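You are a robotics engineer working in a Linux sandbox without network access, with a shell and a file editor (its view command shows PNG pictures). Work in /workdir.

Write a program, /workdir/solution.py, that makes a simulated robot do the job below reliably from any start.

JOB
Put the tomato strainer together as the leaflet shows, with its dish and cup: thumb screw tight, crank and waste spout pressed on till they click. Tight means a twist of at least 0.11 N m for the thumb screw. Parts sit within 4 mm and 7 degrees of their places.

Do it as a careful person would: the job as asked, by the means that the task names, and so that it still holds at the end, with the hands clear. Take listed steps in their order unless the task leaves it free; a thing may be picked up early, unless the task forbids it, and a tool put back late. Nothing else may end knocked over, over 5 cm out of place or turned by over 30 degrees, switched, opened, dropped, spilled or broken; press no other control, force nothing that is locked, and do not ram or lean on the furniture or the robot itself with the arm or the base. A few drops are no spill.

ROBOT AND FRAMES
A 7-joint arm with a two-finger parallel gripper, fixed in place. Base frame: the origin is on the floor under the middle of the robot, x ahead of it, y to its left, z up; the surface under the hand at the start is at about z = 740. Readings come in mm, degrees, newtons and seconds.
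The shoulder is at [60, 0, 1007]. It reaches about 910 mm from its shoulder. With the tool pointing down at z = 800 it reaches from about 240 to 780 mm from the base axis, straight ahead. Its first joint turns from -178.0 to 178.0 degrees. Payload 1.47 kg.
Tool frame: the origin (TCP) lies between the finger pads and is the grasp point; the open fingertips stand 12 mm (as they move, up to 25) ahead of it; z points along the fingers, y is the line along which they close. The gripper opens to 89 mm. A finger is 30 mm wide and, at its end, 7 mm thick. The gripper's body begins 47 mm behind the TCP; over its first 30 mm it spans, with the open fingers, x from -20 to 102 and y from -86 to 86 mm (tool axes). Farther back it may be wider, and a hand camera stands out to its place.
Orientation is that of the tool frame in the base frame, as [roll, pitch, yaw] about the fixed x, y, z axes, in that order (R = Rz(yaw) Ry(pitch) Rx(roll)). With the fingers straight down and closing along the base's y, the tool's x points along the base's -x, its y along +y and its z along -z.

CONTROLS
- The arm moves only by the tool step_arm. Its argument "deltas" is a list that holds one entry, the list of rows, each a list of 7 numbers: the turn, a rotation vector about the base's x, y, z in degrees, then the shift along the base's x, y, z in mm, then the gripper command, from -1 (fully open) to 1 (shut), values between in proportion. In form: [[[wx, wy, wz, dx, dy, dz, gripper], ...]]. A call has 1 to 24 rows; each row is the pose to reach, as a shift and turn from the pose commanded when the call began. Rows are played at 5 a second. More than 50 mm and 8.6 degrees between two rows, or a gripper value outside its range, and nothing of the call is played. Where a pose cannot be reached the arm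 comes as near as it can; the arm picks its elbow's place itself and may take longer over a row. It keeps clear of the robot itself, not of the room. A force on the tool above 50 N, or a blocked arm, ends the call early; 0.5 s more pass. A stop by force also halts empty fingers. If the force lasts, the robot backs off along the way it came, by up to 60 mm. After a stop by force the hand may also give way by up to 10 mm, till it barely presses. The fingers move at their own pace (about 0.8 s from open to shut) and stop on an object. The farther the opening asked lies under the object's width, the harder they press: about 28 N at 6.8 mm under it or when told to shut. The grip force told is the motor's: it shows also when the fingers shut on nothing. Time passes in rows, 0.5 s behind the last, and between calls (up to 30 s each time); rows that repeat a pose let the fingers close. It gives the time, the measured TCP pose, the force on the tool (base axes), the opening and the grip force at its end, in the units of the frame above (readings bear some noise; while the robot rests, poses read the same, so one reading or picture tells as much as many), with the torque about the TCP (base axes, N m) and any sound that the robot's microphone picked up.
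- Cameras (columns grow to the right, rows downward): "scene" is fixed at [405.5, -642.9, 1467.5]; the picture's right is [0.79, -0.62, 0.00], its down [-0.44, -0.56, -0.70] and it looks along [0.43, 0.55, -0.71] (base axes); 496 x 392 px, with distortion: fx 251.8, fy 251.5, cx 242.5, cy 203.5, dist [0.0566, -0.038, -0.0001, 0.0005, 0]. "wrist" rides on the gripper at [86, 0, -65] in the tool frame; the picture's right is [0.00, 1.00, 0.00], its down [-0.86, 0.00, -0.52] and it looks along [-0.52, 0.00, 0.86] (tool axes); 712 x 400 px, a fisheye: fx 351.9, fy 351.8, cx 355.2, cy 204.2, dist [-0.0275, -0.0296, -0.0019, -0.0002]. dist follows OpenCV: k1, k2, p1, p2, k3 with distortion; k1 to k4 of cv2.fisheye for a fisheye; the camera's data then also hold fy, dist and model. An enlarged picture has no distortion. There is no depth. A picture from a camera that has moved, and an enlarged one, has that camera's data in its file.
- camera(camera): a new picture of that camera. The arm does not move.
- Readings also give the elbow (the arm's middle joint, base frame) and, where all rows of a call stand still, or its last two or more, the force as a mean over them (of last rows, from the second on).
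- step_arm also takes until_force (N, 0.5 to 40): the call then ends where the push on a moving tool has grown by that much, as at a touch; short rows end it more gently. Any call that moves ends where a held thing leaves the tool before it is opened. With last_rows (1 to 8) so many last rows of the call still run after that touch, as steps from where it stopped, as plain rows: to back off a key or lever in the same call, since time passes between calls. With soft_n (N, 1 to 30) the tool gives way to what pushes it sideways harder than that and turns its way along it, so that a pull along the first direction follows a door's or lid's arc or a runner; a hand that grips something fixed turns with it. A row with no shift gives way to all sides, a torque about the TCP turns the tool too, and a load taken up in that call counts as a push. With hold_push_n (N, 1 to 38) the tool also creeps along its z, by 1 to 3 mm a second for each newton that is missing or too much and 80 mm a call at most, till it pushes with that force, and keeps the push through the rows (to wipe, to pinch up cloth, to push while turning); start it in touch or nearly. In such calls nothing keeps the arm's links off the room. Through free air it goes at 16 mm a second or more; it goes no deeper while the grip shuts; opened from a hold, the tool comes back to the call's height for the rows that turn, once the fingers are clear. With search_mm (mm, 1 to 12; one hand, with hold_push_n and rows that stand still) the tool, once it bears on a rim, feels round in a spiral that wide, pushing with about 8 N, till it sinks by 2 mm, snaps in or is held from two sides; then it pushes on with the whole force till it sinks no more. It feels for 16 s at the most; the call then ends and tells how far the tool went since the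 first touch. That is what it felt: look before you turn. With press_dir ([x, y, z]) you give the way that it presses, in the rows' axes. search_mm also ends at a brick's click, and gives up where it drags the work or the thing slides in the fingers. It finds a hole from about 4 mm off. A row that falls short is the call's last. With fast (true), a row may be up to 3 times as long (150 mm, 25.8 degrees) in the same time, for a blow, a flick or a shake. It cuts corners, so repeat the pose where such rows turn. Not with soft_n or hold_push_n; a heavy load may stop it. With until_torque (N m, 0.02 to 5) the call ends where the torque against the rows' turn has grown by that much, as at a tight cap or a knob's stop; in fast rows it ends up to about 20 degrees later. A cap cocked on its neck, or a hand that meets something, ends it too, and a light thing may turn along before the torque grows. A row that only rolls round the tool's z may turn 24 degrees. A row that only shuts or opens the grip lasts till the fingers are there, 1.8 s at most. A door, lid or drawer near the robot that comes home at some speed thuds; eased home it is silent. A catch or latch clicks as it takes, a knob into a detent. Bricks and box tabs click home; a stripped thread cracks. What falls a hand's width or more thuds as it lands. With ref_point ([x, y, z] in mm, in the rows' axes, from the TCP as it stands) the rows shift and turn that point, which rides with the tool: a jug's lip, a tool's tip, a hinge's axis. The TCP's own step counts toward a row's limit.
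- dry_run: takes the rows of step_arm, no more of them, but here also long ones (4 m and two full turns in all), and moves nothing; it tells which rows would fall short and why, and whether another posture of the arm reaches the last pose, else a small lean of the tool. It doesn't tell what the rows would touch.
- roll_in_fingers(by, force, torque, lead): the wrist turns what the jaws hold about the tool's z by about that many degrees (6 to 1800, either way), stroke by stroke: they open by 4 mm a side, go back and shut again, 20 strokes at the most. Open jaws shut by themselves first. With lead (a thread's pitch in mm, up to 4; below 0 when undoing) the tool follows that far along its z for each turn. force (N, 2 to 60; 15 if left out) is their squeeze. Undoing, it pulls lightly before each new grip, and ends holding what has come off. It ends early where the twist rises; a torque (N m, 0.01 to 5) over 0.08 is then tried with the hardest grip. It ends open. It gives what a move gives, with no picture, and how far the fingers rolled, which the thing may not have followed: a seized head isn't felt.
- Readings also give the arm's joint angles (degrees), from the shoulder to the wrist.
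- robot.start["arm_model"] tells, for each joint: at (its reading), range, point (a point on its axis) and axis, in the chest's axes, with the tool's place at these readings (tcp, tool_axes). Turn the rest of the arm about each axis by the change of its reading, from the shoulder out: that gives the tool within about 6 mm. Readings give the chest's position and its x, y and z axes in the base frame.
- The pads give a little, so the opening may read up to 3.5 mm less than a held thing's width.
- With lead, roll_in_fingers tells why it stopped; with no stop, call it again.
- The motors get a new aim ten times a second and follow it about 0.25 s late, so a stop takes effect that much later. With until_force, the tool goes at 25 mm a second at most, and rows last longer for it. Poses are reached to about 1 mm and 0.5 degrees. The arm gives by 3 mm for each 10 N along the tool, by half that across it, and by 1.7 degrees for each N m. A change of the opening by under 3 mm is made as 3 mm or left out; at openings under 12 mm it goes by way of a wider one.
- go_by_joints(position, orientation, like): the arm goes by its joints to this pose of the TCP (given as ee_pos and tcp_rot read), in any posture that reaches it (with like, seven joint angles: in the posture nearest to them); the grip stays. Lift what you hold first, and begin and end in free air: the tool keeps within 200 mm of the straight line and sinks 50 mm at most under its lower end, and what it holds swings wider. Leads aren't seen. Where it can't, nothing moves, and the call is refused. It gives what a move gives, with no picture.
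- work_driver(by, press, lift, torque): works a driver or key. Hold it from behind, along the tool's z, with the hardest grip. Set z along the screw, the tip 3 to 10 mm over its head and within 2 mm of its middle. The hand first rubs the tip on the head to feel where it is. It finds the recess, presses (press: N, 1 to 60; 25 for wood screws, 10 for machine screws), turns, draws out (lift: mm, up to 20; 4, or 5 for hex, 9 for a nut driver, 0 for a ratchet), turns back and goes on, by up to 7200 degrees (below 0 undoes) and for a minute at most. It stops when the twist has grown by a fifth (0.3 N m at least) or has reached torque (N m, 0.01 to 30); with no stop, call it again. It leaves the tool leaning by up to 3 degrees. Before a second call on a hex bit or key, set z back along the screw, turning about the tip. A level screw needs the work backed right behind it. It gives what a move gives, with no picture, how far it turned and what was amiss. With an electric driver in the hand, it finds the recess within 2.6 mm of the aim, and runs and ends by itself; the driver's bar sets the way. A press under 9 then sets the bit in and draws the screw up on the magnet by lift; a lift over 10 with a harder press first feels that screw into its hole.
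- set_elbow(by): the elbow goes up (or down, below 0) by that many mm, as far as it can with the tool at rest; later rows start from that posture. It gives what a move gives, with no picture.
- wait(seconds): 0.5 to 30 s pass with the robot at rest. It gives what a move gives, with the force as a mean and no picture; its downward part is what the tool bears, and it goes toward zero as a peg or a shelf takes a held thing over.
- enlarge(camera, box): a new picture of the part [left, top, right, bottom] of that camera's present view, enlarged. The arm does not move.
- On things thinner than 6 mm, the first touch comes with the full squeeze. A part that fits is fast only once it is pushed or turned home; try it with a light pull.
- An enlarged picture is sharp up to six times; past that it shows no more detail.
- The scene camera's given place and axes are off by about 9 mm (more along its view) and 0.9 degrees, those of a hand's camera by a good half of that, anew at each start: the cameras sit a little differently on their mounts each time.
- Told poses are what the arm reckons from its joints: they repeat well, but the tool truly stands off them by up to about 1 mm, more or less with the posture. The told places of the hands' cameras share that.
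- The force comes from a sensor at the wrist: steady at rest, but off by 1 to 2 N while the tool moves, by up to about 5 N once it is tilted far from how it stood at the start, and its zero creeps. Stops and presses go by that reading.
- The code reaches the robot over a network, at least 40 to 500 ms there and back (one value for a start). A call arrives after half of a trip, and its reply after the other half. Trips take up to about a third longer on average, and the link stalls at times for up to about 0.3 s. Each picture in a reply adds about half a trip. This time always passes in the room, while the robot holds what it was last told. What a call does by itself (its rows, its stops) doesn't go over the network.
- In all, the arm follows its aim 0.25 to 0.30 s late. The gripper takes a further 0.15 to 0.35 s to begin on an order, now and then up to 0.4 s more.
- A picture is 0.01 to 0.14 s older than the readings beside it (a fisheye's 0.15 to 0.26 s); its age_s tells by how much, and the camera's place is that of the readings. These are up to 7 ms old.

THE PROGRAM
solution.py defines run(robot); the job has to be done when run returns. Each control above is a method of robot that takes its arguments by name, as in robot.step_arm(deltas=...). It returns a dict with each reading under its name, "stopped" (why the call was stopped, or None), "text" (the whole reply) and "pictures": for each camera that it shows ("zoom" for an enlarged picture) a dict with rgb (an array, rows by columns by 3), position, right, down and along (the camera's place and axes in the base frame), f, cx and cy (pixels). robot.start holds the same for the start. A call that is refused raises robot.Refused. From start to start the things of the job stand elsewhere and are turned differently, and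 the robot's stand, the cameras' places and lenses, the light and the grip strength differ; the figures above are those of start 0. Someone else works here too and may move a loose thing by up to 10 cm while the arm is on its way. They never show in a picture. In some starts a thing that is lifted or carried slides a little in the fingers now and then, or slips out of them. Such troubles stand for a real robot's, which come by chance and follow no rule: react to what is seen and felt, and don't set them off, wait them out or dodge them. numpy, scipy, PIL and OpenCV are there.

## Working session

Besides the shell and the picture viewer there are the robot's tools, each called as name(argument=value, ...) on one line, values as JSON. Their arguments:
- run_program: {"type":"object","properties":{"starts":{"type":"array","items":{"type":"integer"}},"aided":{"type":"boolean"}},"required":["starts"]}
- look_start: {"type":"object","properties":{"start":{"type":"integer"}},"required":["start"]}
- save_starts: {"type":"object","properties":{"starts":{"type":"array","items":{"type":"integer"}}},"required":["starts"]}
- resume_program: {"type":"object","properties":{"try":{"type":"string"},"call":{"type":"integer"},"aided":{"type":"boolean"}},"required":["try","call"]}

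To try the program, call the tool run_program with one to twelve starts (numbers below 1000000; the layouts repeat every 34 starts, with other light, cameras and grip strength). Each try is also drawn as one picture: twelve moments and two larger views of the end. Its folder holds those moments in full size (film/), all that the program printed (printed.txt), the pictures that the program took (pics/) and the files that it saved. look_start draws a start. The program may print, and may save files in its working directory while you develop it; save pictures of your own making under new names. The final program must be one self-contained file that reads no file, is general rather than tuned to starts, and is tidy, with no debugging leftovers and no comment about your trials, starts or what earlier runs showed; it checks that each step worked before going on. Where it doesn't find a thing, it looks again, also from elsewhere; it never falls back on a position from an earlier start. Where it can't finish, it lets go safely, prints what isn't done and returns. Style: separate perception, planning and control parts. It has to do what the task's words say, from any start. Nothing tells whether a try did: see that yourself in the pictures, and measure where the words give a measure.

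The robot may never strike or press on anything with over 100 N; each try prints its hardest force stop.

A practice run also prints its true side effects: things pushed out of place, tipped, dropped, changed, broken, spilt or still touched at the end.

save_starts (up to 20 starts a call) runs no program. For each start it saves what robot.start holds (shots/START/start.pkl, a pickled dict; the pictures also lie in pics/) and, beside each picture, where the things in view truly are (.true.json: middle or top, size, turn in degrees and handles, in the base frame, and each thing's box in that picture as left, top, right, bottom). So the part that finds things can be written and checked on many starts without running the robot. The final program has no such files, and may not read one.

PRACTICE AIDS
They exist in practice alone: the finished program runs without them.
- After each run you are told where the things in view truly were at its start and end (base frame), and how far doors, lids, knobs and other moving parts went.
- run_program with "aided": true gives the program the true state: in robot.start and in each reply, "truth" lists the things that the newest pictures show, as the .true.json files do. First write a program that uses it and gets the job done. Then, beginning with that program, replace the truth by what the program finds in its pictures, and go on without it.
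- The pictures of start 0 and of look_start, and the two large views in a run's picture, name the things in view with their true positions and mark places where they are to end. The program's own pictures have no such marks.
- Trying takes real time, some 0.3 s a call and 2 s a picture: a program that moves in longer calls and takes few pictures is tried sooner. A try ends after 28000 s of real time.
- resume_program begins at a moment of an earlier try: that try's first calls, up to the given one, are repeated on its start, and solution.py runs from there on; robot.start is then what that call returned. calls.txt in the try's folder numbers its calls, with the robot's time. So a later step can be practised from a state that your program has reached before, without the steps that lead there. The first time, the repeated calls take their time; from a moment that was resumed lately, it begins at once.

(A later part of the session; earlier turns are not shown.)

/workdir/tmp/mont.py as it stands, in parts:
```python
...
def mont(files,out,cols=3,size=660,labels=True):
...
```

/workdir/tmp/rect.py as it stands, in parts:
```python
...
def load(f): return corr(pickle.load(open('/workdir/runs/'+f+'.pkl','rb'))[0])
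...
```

```bash
cd /workdir; cat src/17_arm.py src/20_view.py; cat tmp/dev.py tmp/x1.py build.sh
```

```text
# =============================================================================
# Models: the arm and its hand
# =============================================================================

SHOULDER = np.array([60.0, 0.0, 1007.0])
UPPER_ARM = np.array([52.5, 0.0, 293.0])
FOREARM = np.array([-77.5, 0.0, 342.5])
WRIST_TO_TCP = np.array([-76.0, 0.0, 247.0])
JOINT_RANGE = np.array([[-175, 175], [-116, 118], [-175, 175], [-3, 181], [-175, 175], [-95, 178], [-175, 175]])
FULL_OPENING = 88.8


def about(axis, radians):
    """A stack of rotations about one axis."""
    return Rotation.from_rotvec(np.multiply.outer(np.atleast_1d(radians), axis)).as_matrix()


def elbow_and_wrist(joints):
    q = np.radians(np.atleast_2d(joints)).T
    upper = about(Z, q[0]) @ about(Y, q[1]) @ about(Z, q[2])
    elbow = SHOULDER + upper @ UPPER_ARM
    return elbow, elbow + upper @ about(Y, q[3]) @ FOREARM


def postures(tool, margin=4.0):
    """All joint angles that reach a tool pose, one for each step of the last joint."""
    q7 = np.radians(np.arange(-172.0, 173.0, 4.0))
    hand = tool[:3, :3] @ about(Z, -q7 - np.pi)
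    span = tool[:3, 3] - hand @ WRIST_TO_TCP - SHOULDER
    a, b = norm(UPPER_ARM), norm(FOREARM)
    cosine = ((span ** 2).sum(1) - a * a - b * b) / (2 * a * b)
    q4 = np.arccos(np.clip(cosine, -1, 1)) + np.arctan2(*UPPER_ARM[::2]) - np.arctan2(*FOREARM[::2])
    in_forearm = about(Y, -q4) @ UPPER_ARM + FOREARM
    in_hand = np.einsum('nji,nj->ni', hand, span)
    ratio = in_forearm[:, 2] / np.hypot(in_hand[:, 0], in_hand[:, 2])
    solvable = (np.abs(cosine) < 0.985) & (np.abs(ratio) < 1)
    found = []
    for side in (1, -1):
        q6 = side * np.arccos(np.clip(ratio, -1, 1)) - np.arctan2(in_hand[:, 0], in_hand[:, 2])
        between = np.einsum('nij,nj->ni', about(Y, q6), in_hand)
        q5 = np.arctan2(in_forearm[:, 1], in_forearm[:, 0]) - np.arctan2(between[:, 1], between[:, 0])
        upper = hand @ about(Y, -q6) @ about(Z, -q5) @ about(Y, -q4)
        for lean in (1, -1):
            q1 = np.arctan2(lean * upper[:, 1, 2], lean * upper[:, 0, 2])
            q2 = lean * np.arccos(np.clip(upper[:, 2, 2], -1, 1))
            q3 = np.arctan2(lean * upper[:, 2, 1], -lean * upper[:, 2, 0])
            found.append(np.column_stack([q1, q2, q3, q4, q5, q6, q7])[solvable])
    q = np.degrees(np.vstack(found))
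    q[:, [0, 2, 4]] = wrapped(q[:, [0, 2, 4]])
    q[:, 5] = wrapped(q[:, 5] - 40) + 40
    return q[np.all((q > JOINT_RANGE[:, 0] + margin) & (q < JOINT_RANGE[:, 1] - margin), axis=1)]


def awkwardness(joints):
    """Small for a posture with the elbow up and the joints away from their ends."""
    joints = np.atleast_2d(joints)
    elbow, wrist = elbow_and_wrist(joints)
    side = unit(np.cross(Z, wrist - SHOULDER))
    up = unit(np.cross(wrist - SHOULDER, side))
    swivel = np.degrees(np.arctan2(((elbow - SHOULDER) * side).sum(1), ((elbow - SHOULDER) * up).sum(1)))
    room = np.minimum(joints - JOINT_RANGE[:, 0], JOINT_RANGE[:, 1] - joints)
    return (np.abs(swivel) + np.maximum(25 - room, 0).sum(1) + 0.05 * np.abs(joints[:, 4])
            + 0.5 * np.maximum(np.abs(joints[:, 2]) - 60, 0))


def best_posture(tool):
    """The handiest joint angles for a tool pose, or None where it is out of reach."""
    found = postures(tool)
    if len(found) == 0:
        return None
    cost = awkwardness(found)
    return found[cost.argmin()] if cost.min() < 75 else None


def fingertip(opening):
    """How far the fingertips stand ahead of the TCP."""
    return float(np.sqrt(53.0 ** 2 - (opening / 2 - 10.5) ** 2)) - 28.5


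def hand_shape(opening):
    tip, gap = fingertip(opening), opening / 2
    solids = [Block('white', (-27, -54, -165), (27, 54, -47), corner=15)]
    for side in (pose(), pose(axes=rot(Z * 180))):
        solids += [Block('black', (-16, gap - 0.2, tip - 41), (16, gap + 6.3, tip), side),
                   Block('black', (-8, gap + 6, tip - 41), (8, gap + 13, tip - 9), side),
                   Block('black', (-14, gap, tip - 56), (14, gap + 20, tip - 38), side),
                   Block('black', (-14, gap, tip - 85), (14, gap + 46, tip - 53), side)]
    return Shape(*solids)


def tool_axes(facing, lean=0.0, towards=None):
    """Fingers down with the camera's side facing that heading, then swung up towards a heading."""
    towards = facing if towards is None else towards
    return rot(bearing(towards - 90) * lean) @ axes_from(-Z, bearing(facing))


# =============================================================================
# Perception: pictures, and fitting shapes to their edges
# =============================================================================

class View:
    """A picture of the hand's camera.  mount: the camera in the tool frame; covers: what may hide things."""

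    def __init__(self, picture, tool, mount, covers=()):
        self.rgb = np.ascontiguousarray(picture['rgb'])
        self.camera = tool @ mount
        self.focal = np.array([picture['f'], picture.get('fy', picture['f'])])
        self.middle = np.array([picture['cx'], picture['cy']])
        self.fisheye = np.array(picture['dist']) if picture.get('model') == 'fisheye' else None
        self.tool = tool
        self.covers = list(covers)
        self.size = np.array(self.rgb.shape[1::-1])
        lab = cv2.cvtColor(self.rgb.astype(np.float32) / 255, cv2.COLOR_RGB2Lab)
        self.lab = cv2.GaussianBlur(lab * np.float32((1, 1.6, 1.6)), (0, 0), 0.7)

    @property
    def eye(self):
        return self.camera[:3, 3]

    def bend(self, angle):
        return angle * (1 + sum(k * angle ** (2 * i + 2) for i, k in enumerate(self.fisheye)))

    def project(self, points):
        c = apply(inverse(self.camera), np.atleast_2d(points))
        if self.fisheye is None:
            scale = 1 / np.maximum(c[:, 2], 1e-3)
        else:
            r = np.maximum(np.hypot(c[:, 0], c[:, 1]), 1e-9)
            angle = np.arctan2(r, c[:, 2])
            scale = np.where(angle < 1.3, self.bend(angle), angle) / r
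        return self.middle + self.focal * c[:, :2] * scale[:, None]

    def rays(self, pixels):
        xy = (np.atleast_2d(pixels) - self.middle) / self.focal
        if self.fisheye is not None:
            angles = np.linspace(0, 1.3, 200)
            r = np.maximum(np.linalg.norm(xy, axis=1), 1e-9)
            xy = xy * (np.tan(np.interp(r, self.bend(angles), angles)) / r)[:, None]
        return unit(np.column_stack([xy, np.ones(len(xy))])) @ self.camera[:3, :3].T

    def at_height(self, pixels, z):
        """Where the rays of the pixels meet the level z."""
        rays = self.rays(pixels)
        return self.eye + rays * ((z - self.eye[2]) / np.minimum(rays[:, 2], -1e-3))[:, None]

    def holds(self, pixels, margin=0):
        return np.all((pixels >= margin) & (pixels <= self.size - 1 - margin), axis=1)

    def scale_at(self, point):
        """Pixels to the mm."""
        return self.focal[0] / norm(point - self.eye)


class Matches:
    """The picture's edges that lie nearest to a shape's, within reach (mm)."""
    FAINT, CLEAR = 0.7, 3.0

    def __init__(self, view, shape, T, reach):
        self.view = view
        scale = view.scale_at(apply(T, shape.centre))
        points, tangents = shape.edges(T, view.eye, max(7 / scale, shape.radius / 50))
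        pixels = view.project(points)
        along = view.project(points + 0.1 * tangents) - pixels
        keep = view.holds(pixels, 4) & (np.linalg.norm(along, axis=1) > 0.025 * scale)
        for cover, place in view.covers:
            if cover is not shape:
                keep[keep] = ~cover.hides(place, points[keep], view.eye)
        self.points = apply(inverse(T), points[keep])
        self.count = int(keep.sum())
        along = unit(along[keep])
        self.normals = along[:, ::-1] * (-1, 1)
        self.span = max(reach * scale, 2.0)
        self.targets, self.weights = pixels[keep], np.zeros(self.count)
        if self.count:
            self.search(along)

    def search(self, along):
        step = max(self.span / 20, 0.5)
        offsets = np.arange(-int(self.span / step) - 4, int(self.span / step) + 5) * step
        line = self.targets[:, None] + offsets[:, None] * self.normals[:, None]
        profile = np.mean([cv2.remap(self.view.lab, np.float32(line + k * along[:, None]), None, cv2.INTER_LINEAR,
                                     borderMode=cv2.BORDER_REPLICATE) for k in (-3, -1, 1, 3)], axis=0)
        slope = gaussian_filter1d(profile, 1.3, axis=1, order=1, mode='nearest')
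        strength = np.linalg.norm(slope, axis=2) / min(step, 1.0)
        before, here, after = strength[:, :-2], strength[:, 1:-1], strength[:, 2:]
        peaks = (here >= before) & (here > after) & (here > self.FAINT) & (np.abs(offsets[1:-1]) <= self.span)
        score = peaks * np.sqrt(here) * np.exp(-(offsets[1:-1] / self.span) ** 2)
        pick = np.arange(self.count), score.argmax(1)
        a, b, c = before[pick], here[pick], after[pick]
        found = offsets[1:-1][pick[1]] + step * np.clip(0.5 * (c - a) / np.maximum(2 * b - a - c, 1e-6), -1, 1)
        self.targets = self.targets + found[:, None] * self.normals
        self.weights = peaks[pick] * np.minimum(b / self.CLEAR, 1.0)

    def errors(self, T):
        return ((self.view.project(apply(T, self.points)) - self.targets) * self.normals).sum(1)

    def linearised(self, T):
        """Points, errors (pixels), the errors' gradients by the points, and robust weights."""
        points, errors = apply(T, self.points), self.errors(T)
        gradients = np.column_stack([(self.errors(shifted(T, 0.05 * axis)) - errors) / 0.05 for axis in (X, Y, Z)])
        return points, errors, gradients, self.weights / (1 + (errors / max(self.span / 5, 0.7)) ** 2) ** 1.5


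def motion_columns(points, gradients, frame):
    """How errors change as the points shift along (mm) and turn about (degrees) a frame's axes."""
    turning = np.cross(points - frame[:3, 3], gradients) * np.pi / 180
    return np.hstack([gradients @ frame[:3, :3], turning @ frame[:3, :3]])


def motion(six):
    return pose(six[:3], rot(six[3:]))


EDGE_NOISE = 2.5  # pixels; generous, since the errors of neighbouring points go together


def fit_pose(shape, guess, views, spread, frame=None, reaches=(4, 2, 1, 0.5)):
    """Refines a pose.  spread: how far the guess may be off along and about the frame's axes."""
    if frame is None:
        frame = pose(apply(guess, shape.centre))
    six, T = np.zeros(6), guess
    prior = np.diag(1 / np.square(spread))
    for reach in reaches:
        matches = [Matches(view, shape, T, reach) for view in views]
        for _ in range(4):
            H, g = prior.copy(), prior @ six
            for match in matches:
                points, errors, gradients, weights = match.linearised(T)
                J = motion_columns(points, gradients, frame @ pose(six[:3]))
                H += J.T @ (J * weights[:, None]) / EDGE_NOISE ** 2
                g += J.T @ (weights * errors) / EDGE_NOISE ** 2
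            six = six - np.linalg.solve(H, g)
            T = frame @ motion(six) @ inverse(frame) @ guess
    return T


def agreement(shape, T, views, within=0.45):
    """Share of the shape's visible edges that the pictures show at their place."""
    hits = count = 0
    for view in views:
        match = Matches(view, shape, T, 2 * within)
        hits += (match.weights * (np.abs(match.errors(T)) < max(match.span / 2, 1.2))).sum()
        count += match.count
    return hits / max(count, 30)


def fit_stand_and_mount(stand, mount, views, reaches=(6, 4, 2, 1, 1, 0.6, 0.6)):
    """Fits the stand's pose and the camera's seat on the hand to several views at once."""
    spread = [50, 50, 5, 0.15, 0.15, 20] + [6, 6, 6, 1, 1, 1] + [0.25, 0.25, 0.25, 0.03, 0.03, 0.03] * len(views)
    prior, state = np.diag(1 / np.square(spread)), np.zeros(len(spread))
    T, seat = stand, mount
    for reach in reaches:
        matches = [Matches(view, STAND, T, reach) for view in views]
        for _ in range(3):
            H, g = prior.copy(), prior @ state
            for i, match in enumerate(matches):
                points, errors, gradients, weights = match.linearised(T)
                J = np.zeros((len(points), len(state)))
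                J[:, :6] = motion_columns(points, gradients, T)
                J[:, 6:12] = J[:, 12 + 6 * i:18 + 6 * i] = -motion_columns(points, gradients, match.view.camera)
                H += J.T @ (J * weights[:, None]) / EDGE_NOISE ** 2
                g += J.T @ (weights * errors) / EDGE_NOISE ** 2
            state = state - np.linalg.solve(H, g)
            T, seat = stand @ motion(state[:6]), mount @ motion(state[6:12])
            for i, view in enumerate(views):
                view.camera = view.tool @ seat @ motion(state[12 + 6 * i:18 + 6 * i])
    return T, seat


import glob,pickle,sys,time,os,json
sys.path.insert(0,'/workdir/tmp')
from mont import mont
for f in sorted(glob.glob('/workdir/src/*.py')): exec(compile(open(f).read(),f,'exec'))
np.set_printoptions(precision=2,suppress=True,linewidth=200)
def loadv(f,mount=np.eye(4)): return View(pickle.load(open('/workdir/runs/'+f+'.pkl','rb'))[0],mount)
def overlay(v,items,crop=True,size=640):
    im=v.rgb[:,:,::-1].copy(); allp=[]
    for sh,T in items:
        p,_=sh.edges(T,v.eye,4/v.scale_at(apply(T,sh.centre))); 
        for c,pl in v.covers:
            if c is not sh: p=p[~c.hides(pl,p,v.eye)]
        u=v.project(p); allp.append(u[v.holds(u)])
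    u=np.vstack(allp)
    if not len(u): return im
    lo=np.maximum(u.min(0)-25,0).astype(int); hi=np.minimum(u.max(0)+25,v.size).astype(int)
    if not crop: lo=np.zeros(2,int); hi=v.size
    s=size/max(hi-lo); im=cv2.resize(im[lo[1]:hi[1],lo[0]:hi[0]],None,fx=s,fy=s,interpolation=cv2.INTER_CUBIC)
    for q in (u-lo+0.5)*s-0.5: cv2.circle(im,(int(q[0]*16),int(q[1]*16)),10,(255,0,255),-1,cv2.LINE_AA,4)
    return im
def six(T): return np.r_[T[:3,3],rotvec(T[:3,:3])]
import pickle
def tool_of(r): return pose(r['ee_pos'],Rotation.from_euler('xyz',r['tcp_rot'],degrees=True).as_matrix())
MOUNT0=pose((86.3,0,-64.6),axes_from((-.5166,0,.8562),Y))
def run(robot):
    st={'r':robot.start}
    def joints(T):
        q=best_posture(T); st['r']=robot.go_by_joints(position=T[:3,3].tolist(),orientation=Rotation.from_matrix(T[:3,:3]).as_euler('xyz',degrees=True).tolist(),like=q.tolist())
    def go(T,hold=0):
        C=tool_of(st['r']); w=rotvec(T[:3,:3]@C[:3,:3].T); d=T[:3,3]-C[:3,3]; n=int(max(norm(w)/8,norm(d)/45))+1
        rows=[[*(w*min(i+1,n)/n),*(d*min(i+1,n)/n),-1] for i in range(n+hold)]
        st['r']=robot.step_arm(deltas=[rows])
    out=[]
    for i,(x,y,h,lean) in enumerate([(580,-250,-10,31),(600,100,0,31),(570,450,10,31),(600,-150,0,55)]):
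        R=tool_axes(h,lean); T=pose(np.array([x,y,1200])-R@MOUNT0[:3,3],R)
        if i==0: joints(T)
        else: go(T)
        if i<2 and robot.start['ee_pos'][0]==391.6:
            print(T[:3,3],st['r']['ee_pos'],st['r']['tcp_rot'])
            for k in range(4): r=robot.wait(seconds=0.5); print(r['clock'],r['ee_pos'],r['tcp_rot'])
        st['r']=robot.wait(seconds=0.5)
        r=robot.camera(camera='wrist')
        if i==0: print(r.keys(),st['r']['joint angles'])
        out.append((r['pictures']['wrist'],tool_of(st['r']),r['truth']))
    pickle.dump(out,open('survey.pkl','wb'))
#!/bin/bash
# usage: build.sh [extra files appended]
cd /workdir; cat src/*.py "$@" > solution.py; python3 -m py_compile solution.py
```

```bash
cd /workdir; cat > tmp/v1.py <<'E'
from dev import *
for s in (0,3):
    d=pickle.load(open(f'/workdir/runs/009_start{s}/survey.pkl','rb'))
    ims=[p['rgb'][:,:,::-1] for p,_,_ in d]
    cv2.imwrite(f'/workdir/tmp/s{s}.png',np.vstack([np.hstack(ims[:2]),np.hstack(ims[2:])]))
print(d[0][2]); print({k:v for k,v in d[0][0].items() if k!='rgb'})
E
cd tmp; python3 v1.py; cat mont.py; ls ../start0/pics ../shots/0 ../pics | head -40
```

```text
[{'name': 'pulp dish', 'centre': [537.0, -316.0, 761.0], 'size': [90.0, 108.0, 42.0], 'yaw': -171.0, 'tilt': 0, 'foot_top_z': [740.0, 782.0]}, {'name': 'skins cup', 'centre': [656.0, 27.0, 766.0], 'size': [56.0, 55.0, 52.0], 'yaw': -140.0, 'tilt': 0, 'foot_top_z': [740.0, 792.0]}, {'name': 'strainer auger', 'centre': [362.0, 73.0, 787.0], 'size': [38.0, 38.0, 227.0], 'yaw': -91.0, 'tilt': 90, 'foot_top_z': [768.0, 806.0]}, {'name': 'strainer screen', 'centre': [359.0, -140.0, 786.0], 'size': [50.0, 50.0, 110.0], 'yaw': -91.0, 'tilt': 90, 'foot_top_z': [761.0, 811.0]}, {'name': 'shaft bushing', 'centre': [364.0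, 231.0, 786.0], 'size': [32.0, 32.0, 21.0], 'yaw': -91.0, 'tilt': 90, 'foot_top_z': [770.0, 802.0]}, {'name': 'strainer hopper', 'centre': [715.0, 408.0, 784.0], 'size': [117.0, 117.0, 88.0], 'yaw': -155.0, 'tilt': 0, 'foot_top_z': [740.0, 828.0]}, {'name': 'strainer plunger', 'centre': [574.0, 368.0, 804.0], 'size': [39.0, 39.0, 129.0], 'yaw': -11.0, 'tilt': 0, 'foot_top_z': [740.0, 869.0]}, {'name': 'thumb screw', 'centre': [534.0, 543.0, 752.0], 'size': [25.0, 25.0, 38.0], 'yaw': -147.0, 'tilt': 90, 'foot_top_z': [740.0, 765.0]}, {'name': 'strainer crank', 'centre': [478.0, 346.0, 751.0], 'size': [90.0, 22.0, 72.0], 'yaw': -165.0, 'tilt': 90, 'foot_top_z': [740.0, 762.0]}, {'name': 'waste spout', 'centre': [357.0, -265.0, 786.0], 'size': [36.0, 36.0, 50.0], 'yaw': -117.0, 'tilt': 90, 'foot_top_z': [768.0, 804.0]}]
{'position': array([ 582. , -250.4, 1199.5]), 'right': array([-0.17, -0.99, -0.  ]), 'down': array([-0.99,  0.17,  0.  ]), 'along': array([-0.,  0., -1.]), 'f': 351.9, 'cx': 355.2, 'cy': 204.2, 'fy': 351.8, 'dist': array([-0.03, -0.03, -0.  , -0.  ]), 'model': 'fisheye', 'age_s': 0.166}
import sys,cv2,numpy as np
def mont(files,out,cols=3,size=660,labels=True):
    ims=[]
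    for f in files:
        i=cv2.imread(f) if isinstance(f,str) else f
        s=size/max(i.shape[:2]); i=cv2.resize(i,None,fx=s,fy=s,interpolation=cv2.INTER_AREA if s<1 else cv2.INTER_CUBIC)
        if labels and isinstance(f,str): cv2.putText(i,'/'.join(f.split('/')[-3:]),(4,16),0,0.5,(0,255,255),1)
        ims.append(i)
    H=max(i.shape[0] for i in ims); W=max(i.shape[1] for i in ims)
    rows=(len(ims)+cols-1)//cols; m=np.zeros((rows*H,cols*W,3),np.uint8)
    for k,i in enumerate(ims): m[k//cols*H:k//cols*H+i.shape[0],k%cols*W:k%cols*W+i.shape[1]]=i
    cv2.imwrite(out,m)
if __name__=='__main__':
    mont(sys.argv[3:],'/workdir/tmp/m.png',int(sys.argv[1]),int(sys.argv[2]))
../pics:

../shots/0:
pics
start.pkl

../start0/pics:
000_scene.json
000_scene.png
000_wrist.json
000_wrist.png
```

View /workdir/tmp/s0.png

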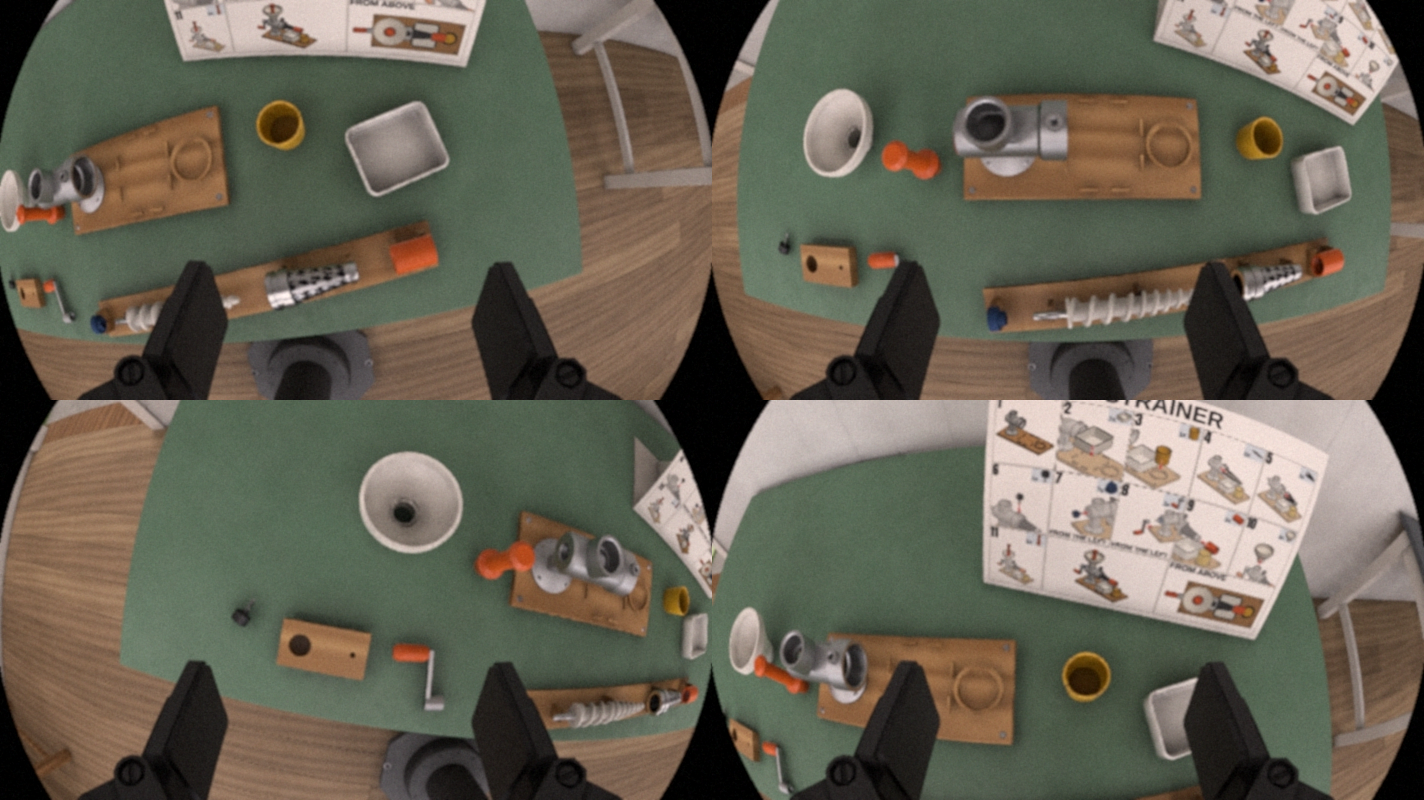

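View /workdir/start0/pics/000_scene.png

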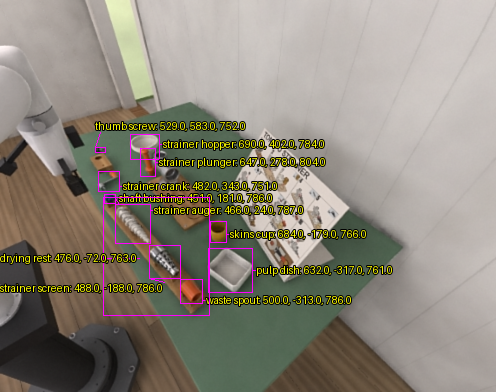

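```bash
cd /workdir; cat > tmp/v1.py <<'E'
from dev import *
ims=[]
for s in range(1,10):
    d=pickle.load(open(f'/workdir/runs/009_start{s}/survey.pkl','rb'))
    ims+=[cv2.resize(p['rgb'][:,:,::-1],None,fx=0.75,fy=0.75,interpolation=cv2.INTER_AREA) for p,_,_ in d[:3]]
cv2.imwrite(f'/workdir/tmp/s0.png',np.vstack([np.hstack(ims[i:i+3]) for i in range(0,15,3)]))
cv2.imwrite(f'/workdir/tmp/s1.png',np.vstack([np.hstack(ims[i:i+3]) for i in range(15,27,3)]))
E
cd tmp; python3 v1.py
```

```text
(no output)
```

View /workdir/tmp/s0.png

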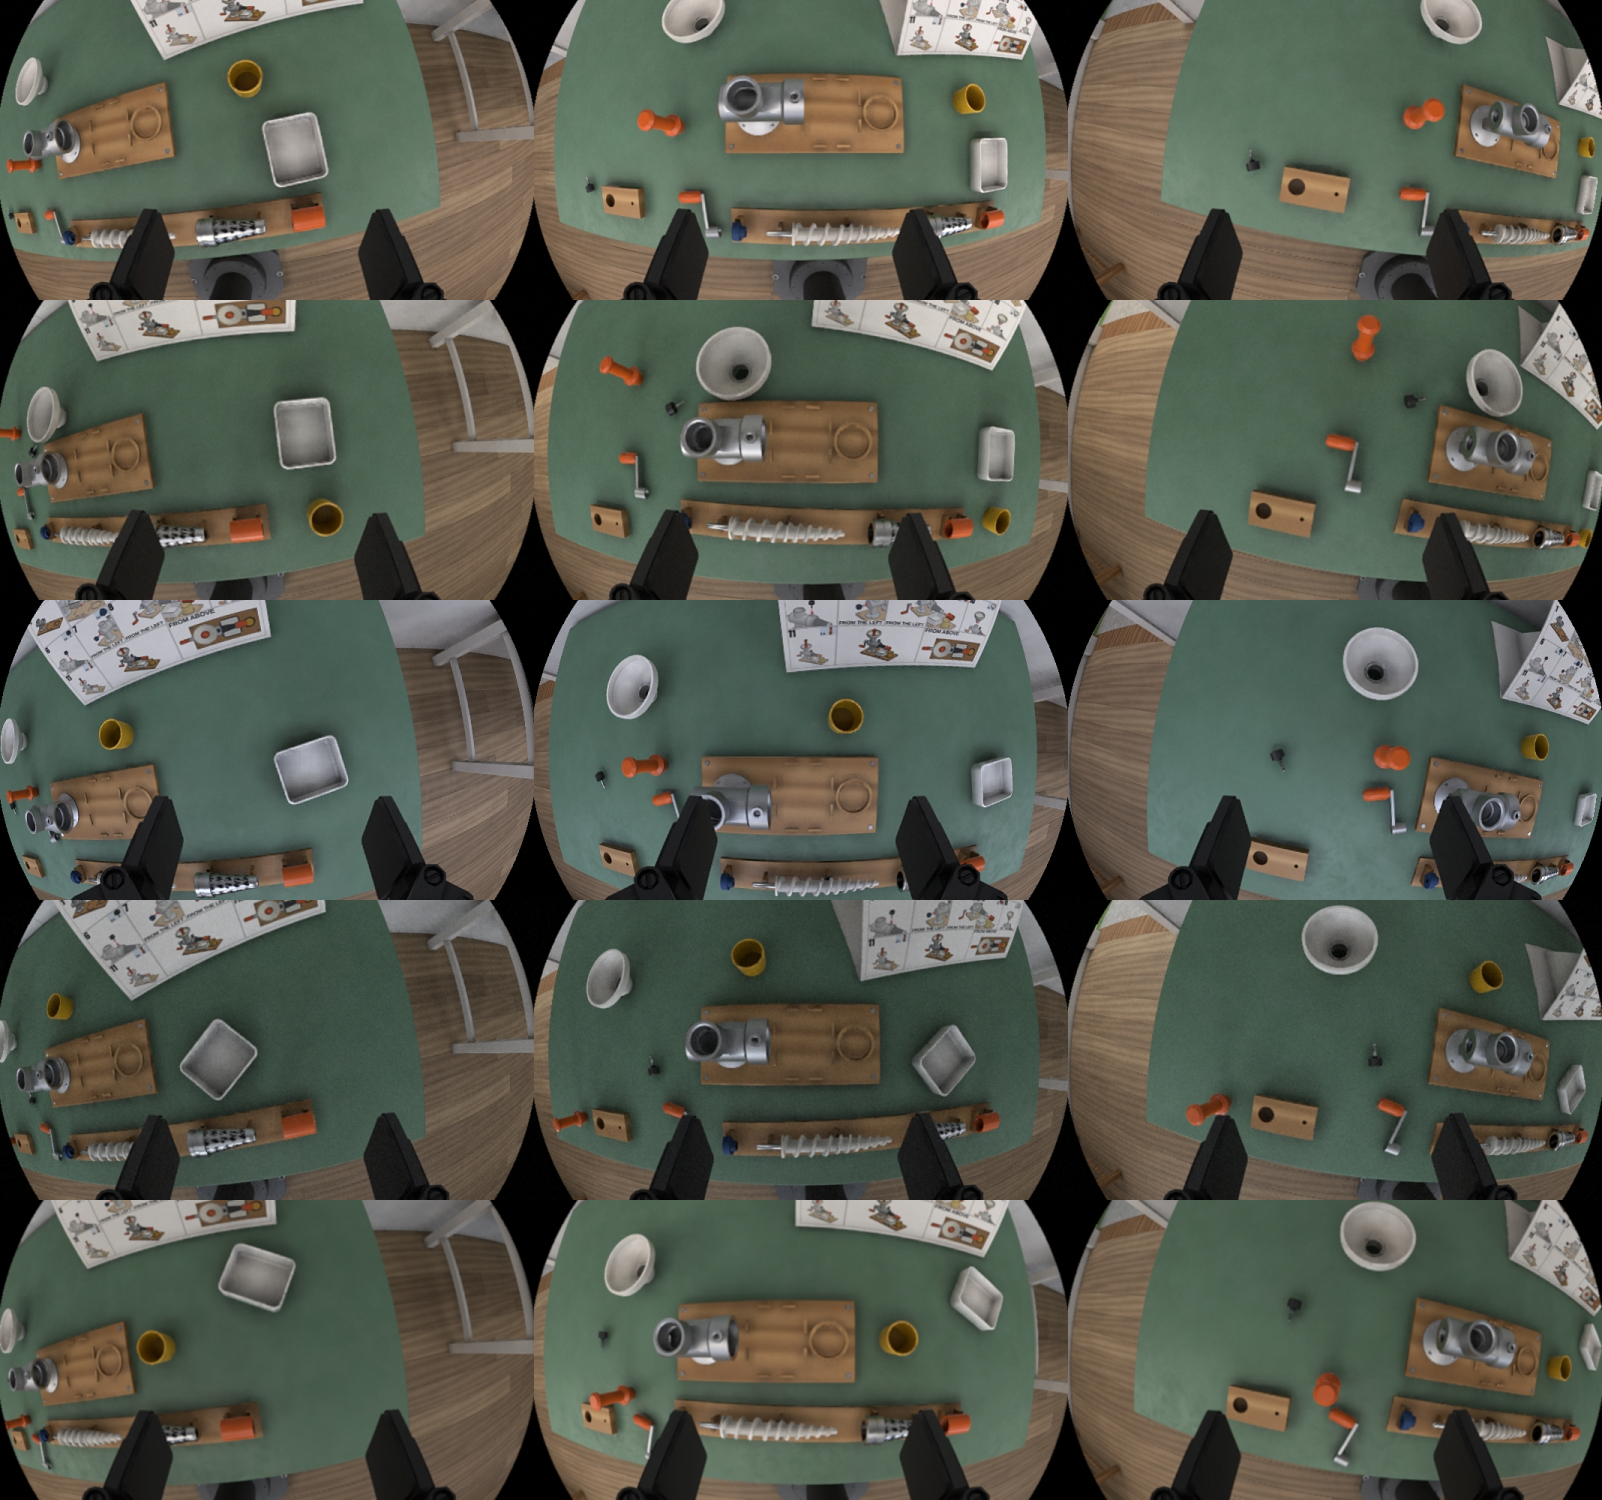

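View /workdir/tmp/s1.png

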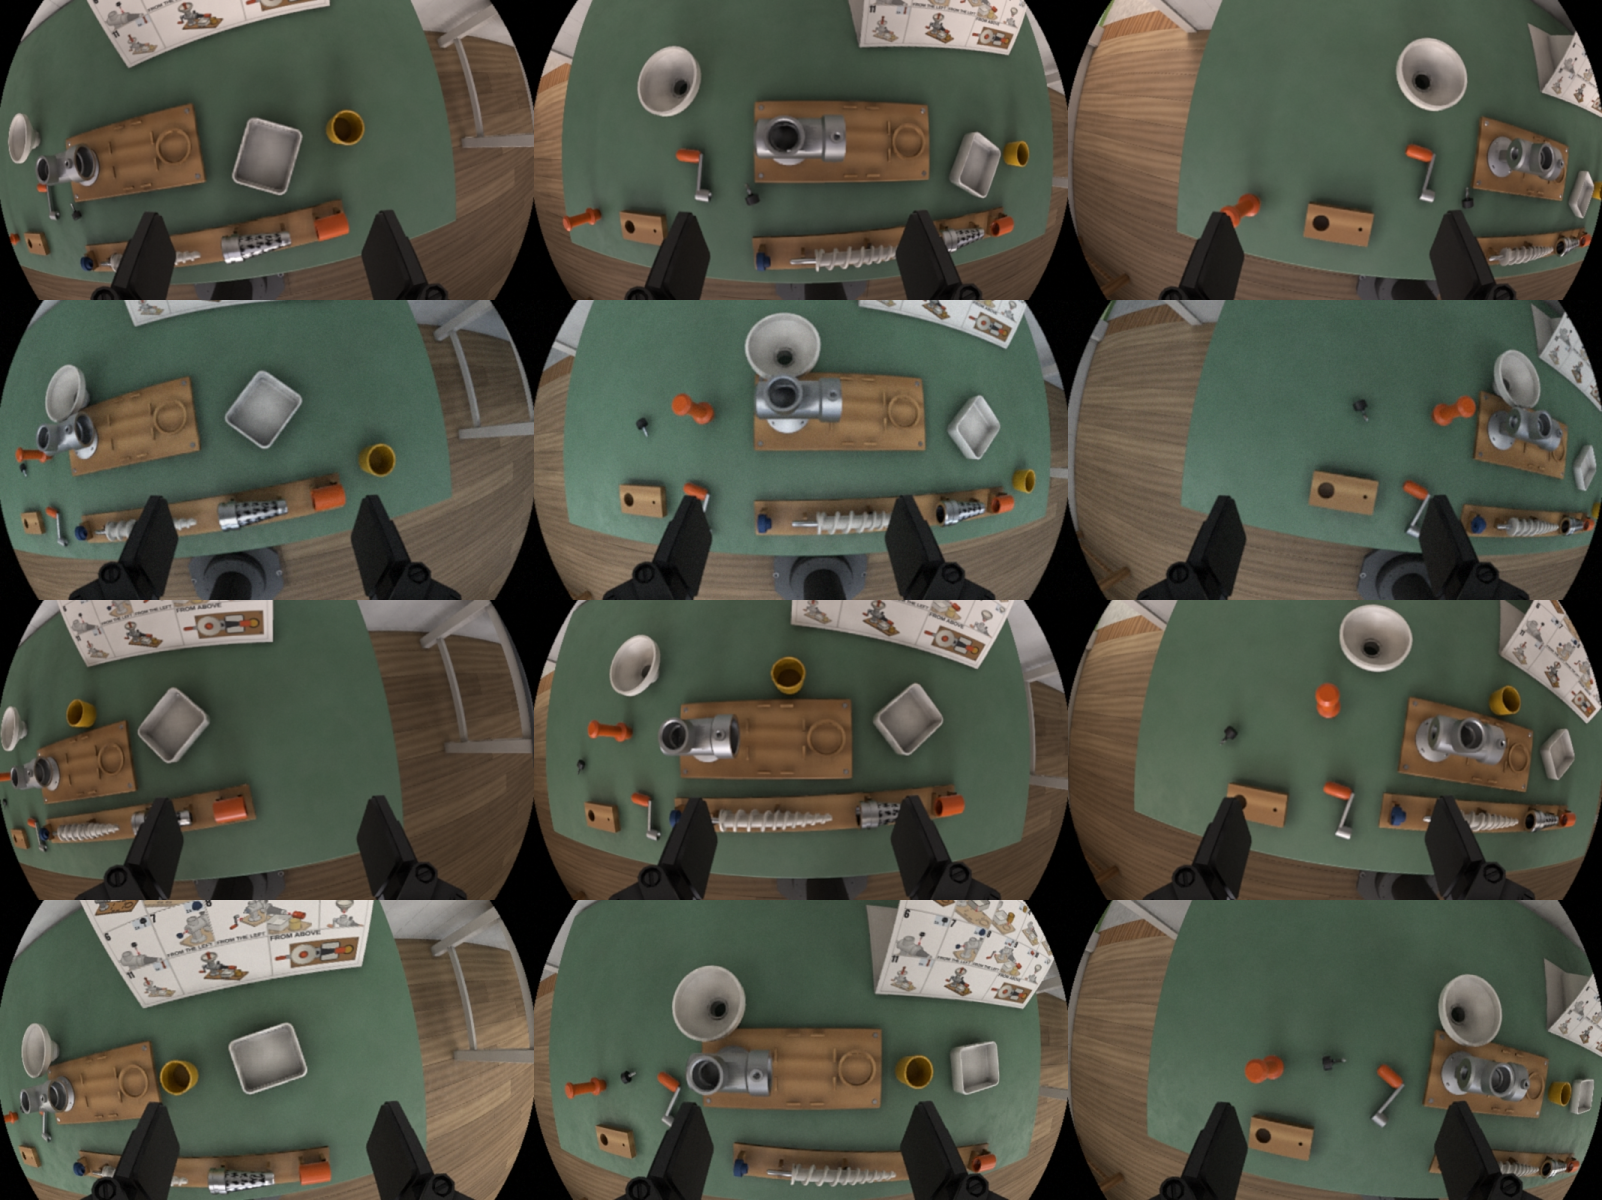

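```bash
cd /workdir; for d in runs/00[3-8]*; do echo $d; ls $d | tr '\n' ' '; echo; done; cat shots/3/pics/000_scene.true.json | python3 -c "
import json,sys
d=json.load(sys.stdin)
for t in (d if isinstance(d,list) else d.get('things',d)): print(t)"
```

```text
runs/003_start0
calls.txt film film.png pics printed.txt solution.py 
runs/004_start0
calls.txt film film.png pics printed.txt solution.py 
runs/005_start0
auger_top1.pkl auger_top1.png auger_top2.pkl auger_top2.png block_top.pkl block_top.png board_top.pkl board_top.png body_top.pkl body_top.png bush_top.pkl bush_top.png calls.txt crank_top.pkl crank_top.png cup_top.pkl cup_top.png dish_top.pkl dish_top.png film film.png hopper_top.pkl hopper_top.png pics plunger.pkl plunger.png printed.txt screen_top.pkl screen_top.png screw_top.pkl screw_top.png solution.py spout_top.pkl spout_top.png 
runs/006_start0
block_top.pkl block_top.png board_all.pkl board_all.png board_top.pkl board_top.png body_top.pkl body_top.png calls.txt crank_top.pkl crank_top.png cup_top.pkl cup_top.png dish_top.pkl dish_top.png film film.png hopper_top.pkl hopper_top.png pics printed.txt screw_top.pkl screw_top.png solution.py 
runs/007_start0
cal0.pkl cal0.png cal1.pkl cal1.png cal2.pkl cal2.png cal3.pkl cal3.png cal4.pkl cal4.png cal5.pkl cal5.png cal6.pkl cal6.png cal7.pkl cal7.png cal8.pkl cal8.png calls.txt crank_bore.pkl crank_bore.png cup_side.pkl cup_side.png dish_side.pkl dish_side.png film film.png hopper_side.pkl hopper_side.png mouth.pkl mouth.png mouth2.pkl mouth2.png pics plunger_side.pkl plunger_side.png printed.txt screen_end.pkl screen_end.png screen_in.pkl screen_in.png side.pkl side.png side2.pkl side2.png solution.py spout_in.pkl spout_in.png 
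runs/008_start0
calls.txt film film.png fing0.pkl fing0.png fing10.pkl fing10.png fing22.pkl fing22.png fing33.pkl fing33.png fing45.pkl fing45.png fing67.pkl fing67.png fing89.pkl fing89.png grip0_-1.pkl grip0_-1.png grip0_1.pkl grip0_1.png grip1_-1.pkl grip1_-1.png grip1_0.pkl grip1_0.png grip1_1.pkl grip1_1.png pics printed.txt solution.py 
{'name': 'pulp dish', 'centre': [537.0, -316.0, 761.0], 'size': [90.0, 108.0, 42.0], 'yaw': -171.0, 'tilt': 0, 'foot_top_z': [740.0, 782.0], 'box': [282, 141, 311, 167]}
{'name': 'skins cup', 'centre': [656.0, 27.0, 766.0], 'size': [56.0, 55.0, 52.0], 'yaw': -140.0, 'tilt': 0, 'foot_top_z': [740.0, 792.0], 'box': [215, 174, 230, 194]}
{'name': 'strainer auger', 'centre': [362.0, 73.0, 787.0], 'size': [38.0, 38.0, 227.0], 'yaw': -91.0, 'tilt': 90, 'foot_top_z': [768.0, 806.0], 'box': [268, 203, 309, 255]}
{'name': 'strainer screen', 'centre': [359.0, -140.0, 786.0], 'size': [50.0, 50.0, 110.0], 'yaw': -91.0, 'tilt': 90, 'foot_top_z': [761.0, 811.0], 'box': [307, 177, 332, 203]}
{'name': 'shaft bushing', 'centre': [364.0, 231.0, 786.0], 'size': [32.0, 32.0, 21.0], 'yaw': -91.0, 'tilt': 90, 'foot_top_z': [770.0, 802.0], 'box': [251, 261, 265, 275]}
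{'name': 'strainer hopper', 'centre': [715.0, 408.0, 784.0], 'size': [117.0, 117.0, 88.0], 'yaw': -155.0, 'tilt': 0, 'foot_top_z': [740.0, 828.0], 'box': [78, 216, 133, 258]}
{'name': 'strainer plunger', 'centre': [574.0, 368.0, 804.0], 'size': [39.0, 39.0, 129.0], 'yaw': -11.0, 'tilt': 0, 'foot_top_z': [740.0, 869.0], 'box': [142, 236, 169, 275]}
{'name': 'thumb screw', 'centre': [534.0, 543.0, 752.0], 'size': [25.0, 25.0, 38.0], 'yaw': -147.0, 'tilt': 90, 'foot_top_z': [740.0, 765.0], 'box': [94, 333, 116, 348]}
{'name': 'strainer crank', 'centre': [478.0, 346.0, 751.0], 'size': [90.0, 22.0, 72.0], 'yaw': -165.0, 'tilt': 90, 'foot_top_z': [740.0, 762.0], 'box': [172, 270, 217, 293]}
{'name': 'waste spout', 'centre': [357.0, -265.0, 786.0], 'size': [36.0, 36.0, 50.0], 'yaw': -117.0, 'tilt': 90, 'foot_top_z': [768.0, 804.0], 'box': [328, 163, 344, 178]}
```

```bash
cd /workdir; python3 tmp/mont.py 3 520 runs/005_start0/{auger_top1,auger_top2,bush_top,screen_top,spout_top}.png runs/007_start0/{screen_in,spout_in,side,screen_end}.png
```

```text
(no output)
```

View /workdir/tmp/m.png

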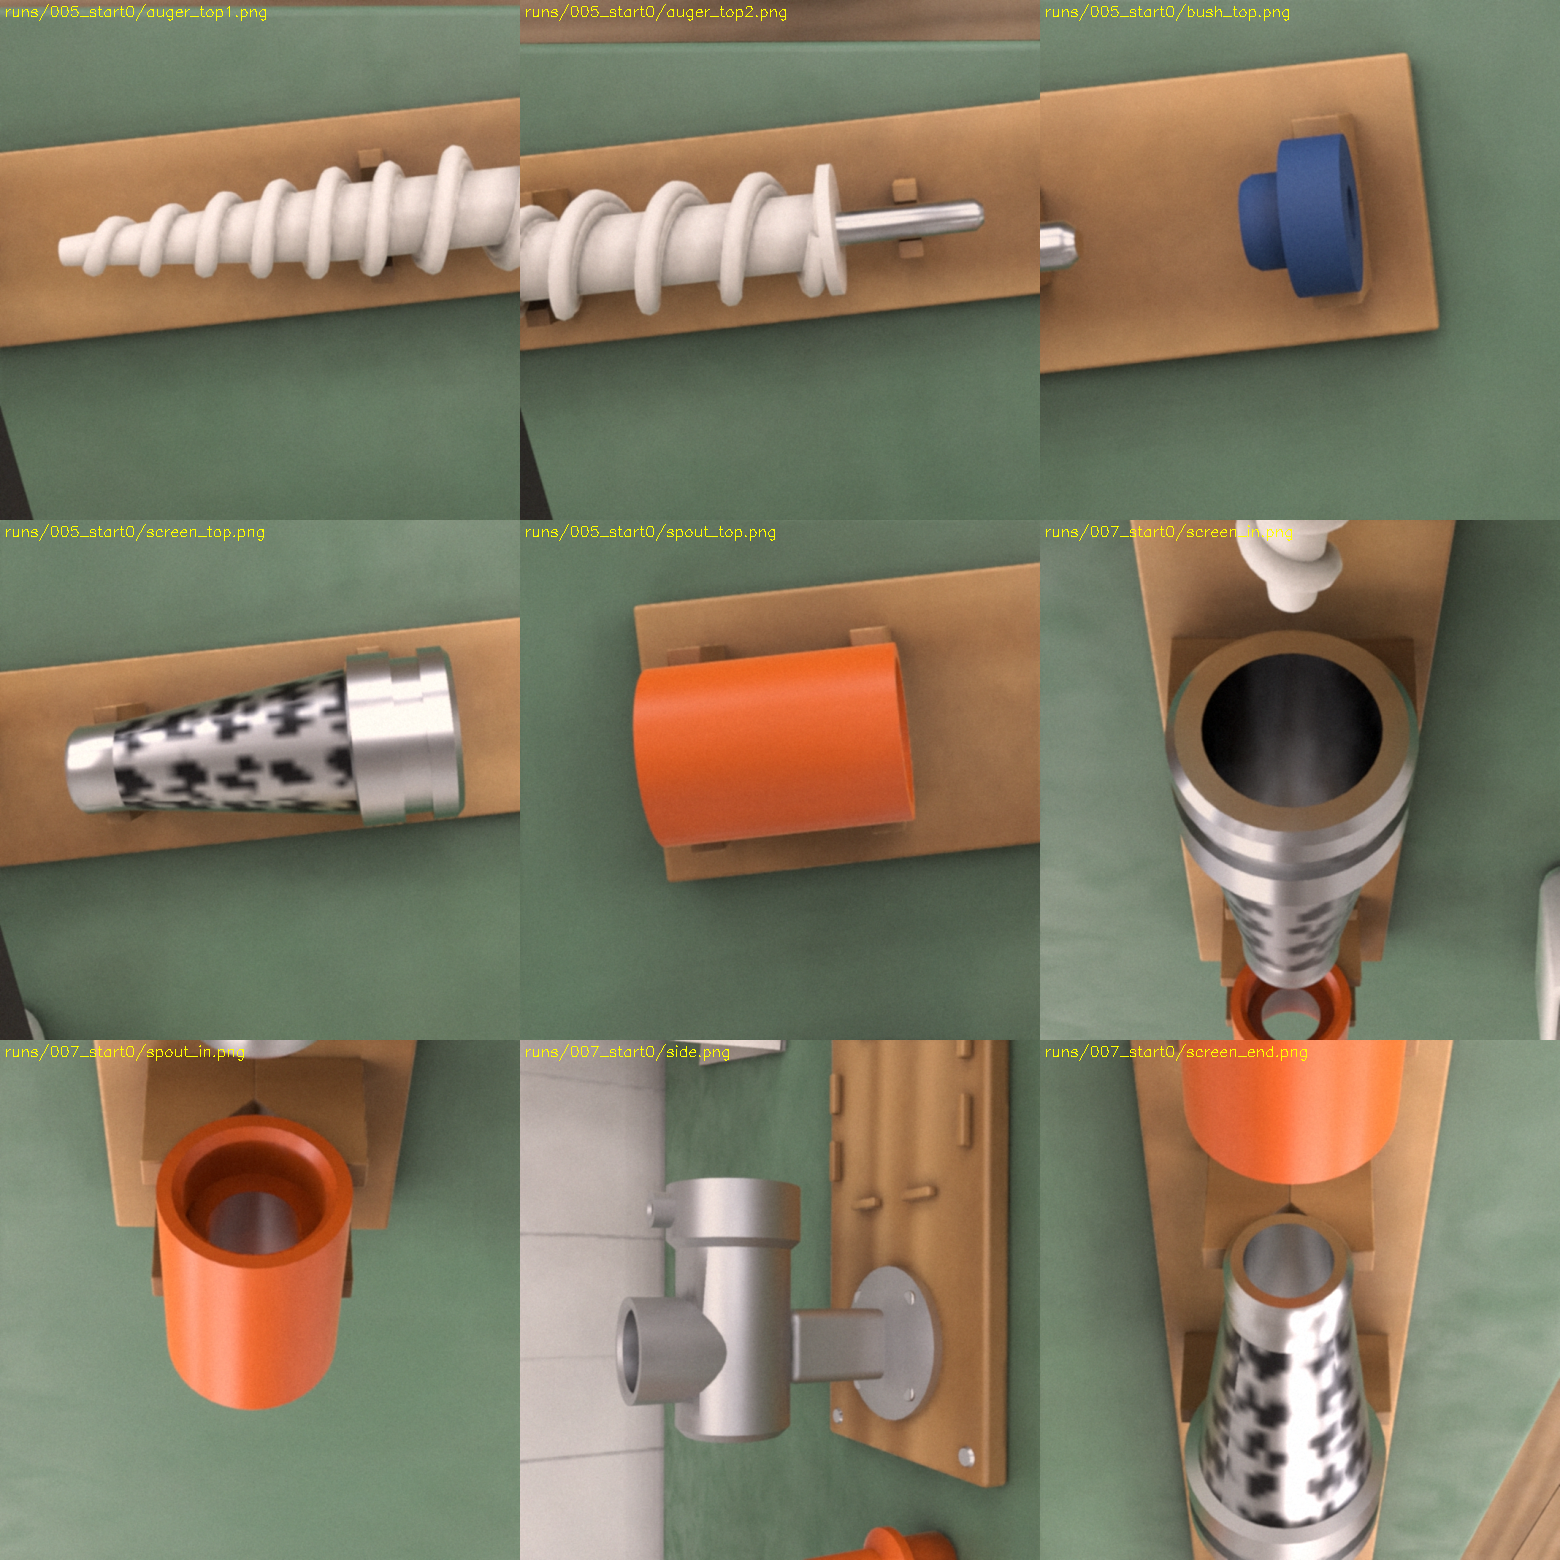

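```bash
cd /workdir; cat > tmp/c1.py <<'E'
from dev import *
ims=[]
for s in range(10):
    d=pickle.load(open(f'/workdir/runs/009_start{s}/survey.pkl','rb'))
    px=np.vstack([cv2.GaussianBlur(p['rgb'],(0,0),1.0)[20:250,120:-120].reshape(-1,3) for p,_,_ in d[:3]]).astype(float)
    l=np.log(px+4); a=l[:,0]-l[:,1]; b=l[:,2]-l[:,1]
    g=(a<-0.15)&(b<0.05)&(b>-0.5)
    tab=np.median(px[g],axis=0)
    print(s,tab,g.mean(),[np.median(p['rgb'][150:250,300:400].reshape(-1,3),axis=0) for p,_,_ in d[2:3]])
    l=l-np.log(tab+4); a=l[:,0]-l[:,1]; b=l[:,2]-l[:,1]
    im=np.full((400,400,3),255,np.uint8)
    u=np.clip(((a+0.6)*160).astype(int),0,399); v=np.clip(((1.0-b)*140).astype(int),0,399)
    im[v,u]=px[:,::-1]
    for k in np.arange(-0.5,2,0.5): cv2.line(im,(int((k+0.6)*160),0),(int((k+0.6)*160),399),(200,200,200),1)
    for k in np.arange(-1.5,1.1,0.5): cv2.line(im,(0,int((1-k)*140)),(399,int((1-k)*140)),(200,200,200),1)
    ims.append(im)
mont(ims,'/workdir/tmp/m.png',4,400)
E
cd tmp; python3 c1.py
```

```text
0 [82. 98. 79.] 0.45502640628838126 [array([ 85., 101.,  81.])]
1 [ 87. 108.  90.] 0.7123587570621469 [array([ 91., 114.,  94.])]
2 [73. 93. 77.] 0.6792188651436993 [array([75., 92., 77.])]
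3 [72. 95. 85.] 0.7190923605993613 [array([ 80., 103.,  94.])]
4 [59. 78. 66.] 0.6546640874478015 [array([66., 87., 74.])]
5 [71. 90. 74.] 0.6702284450994842 [array([74., 92., 76.])]
6 [73. 88. 71.] 0.6491985998526161 [array([79., 97., 80.])]
7 [71. 94. 80.] 0.734653647752395 [array([74., 97., 82.])]
8 [68. 84. 68.] 0.5839627855563744 [array([77., 93., 74.])]
9 [69. 87. 70.] 0.6122420781134856 [array([68., 86., 70.])]
```

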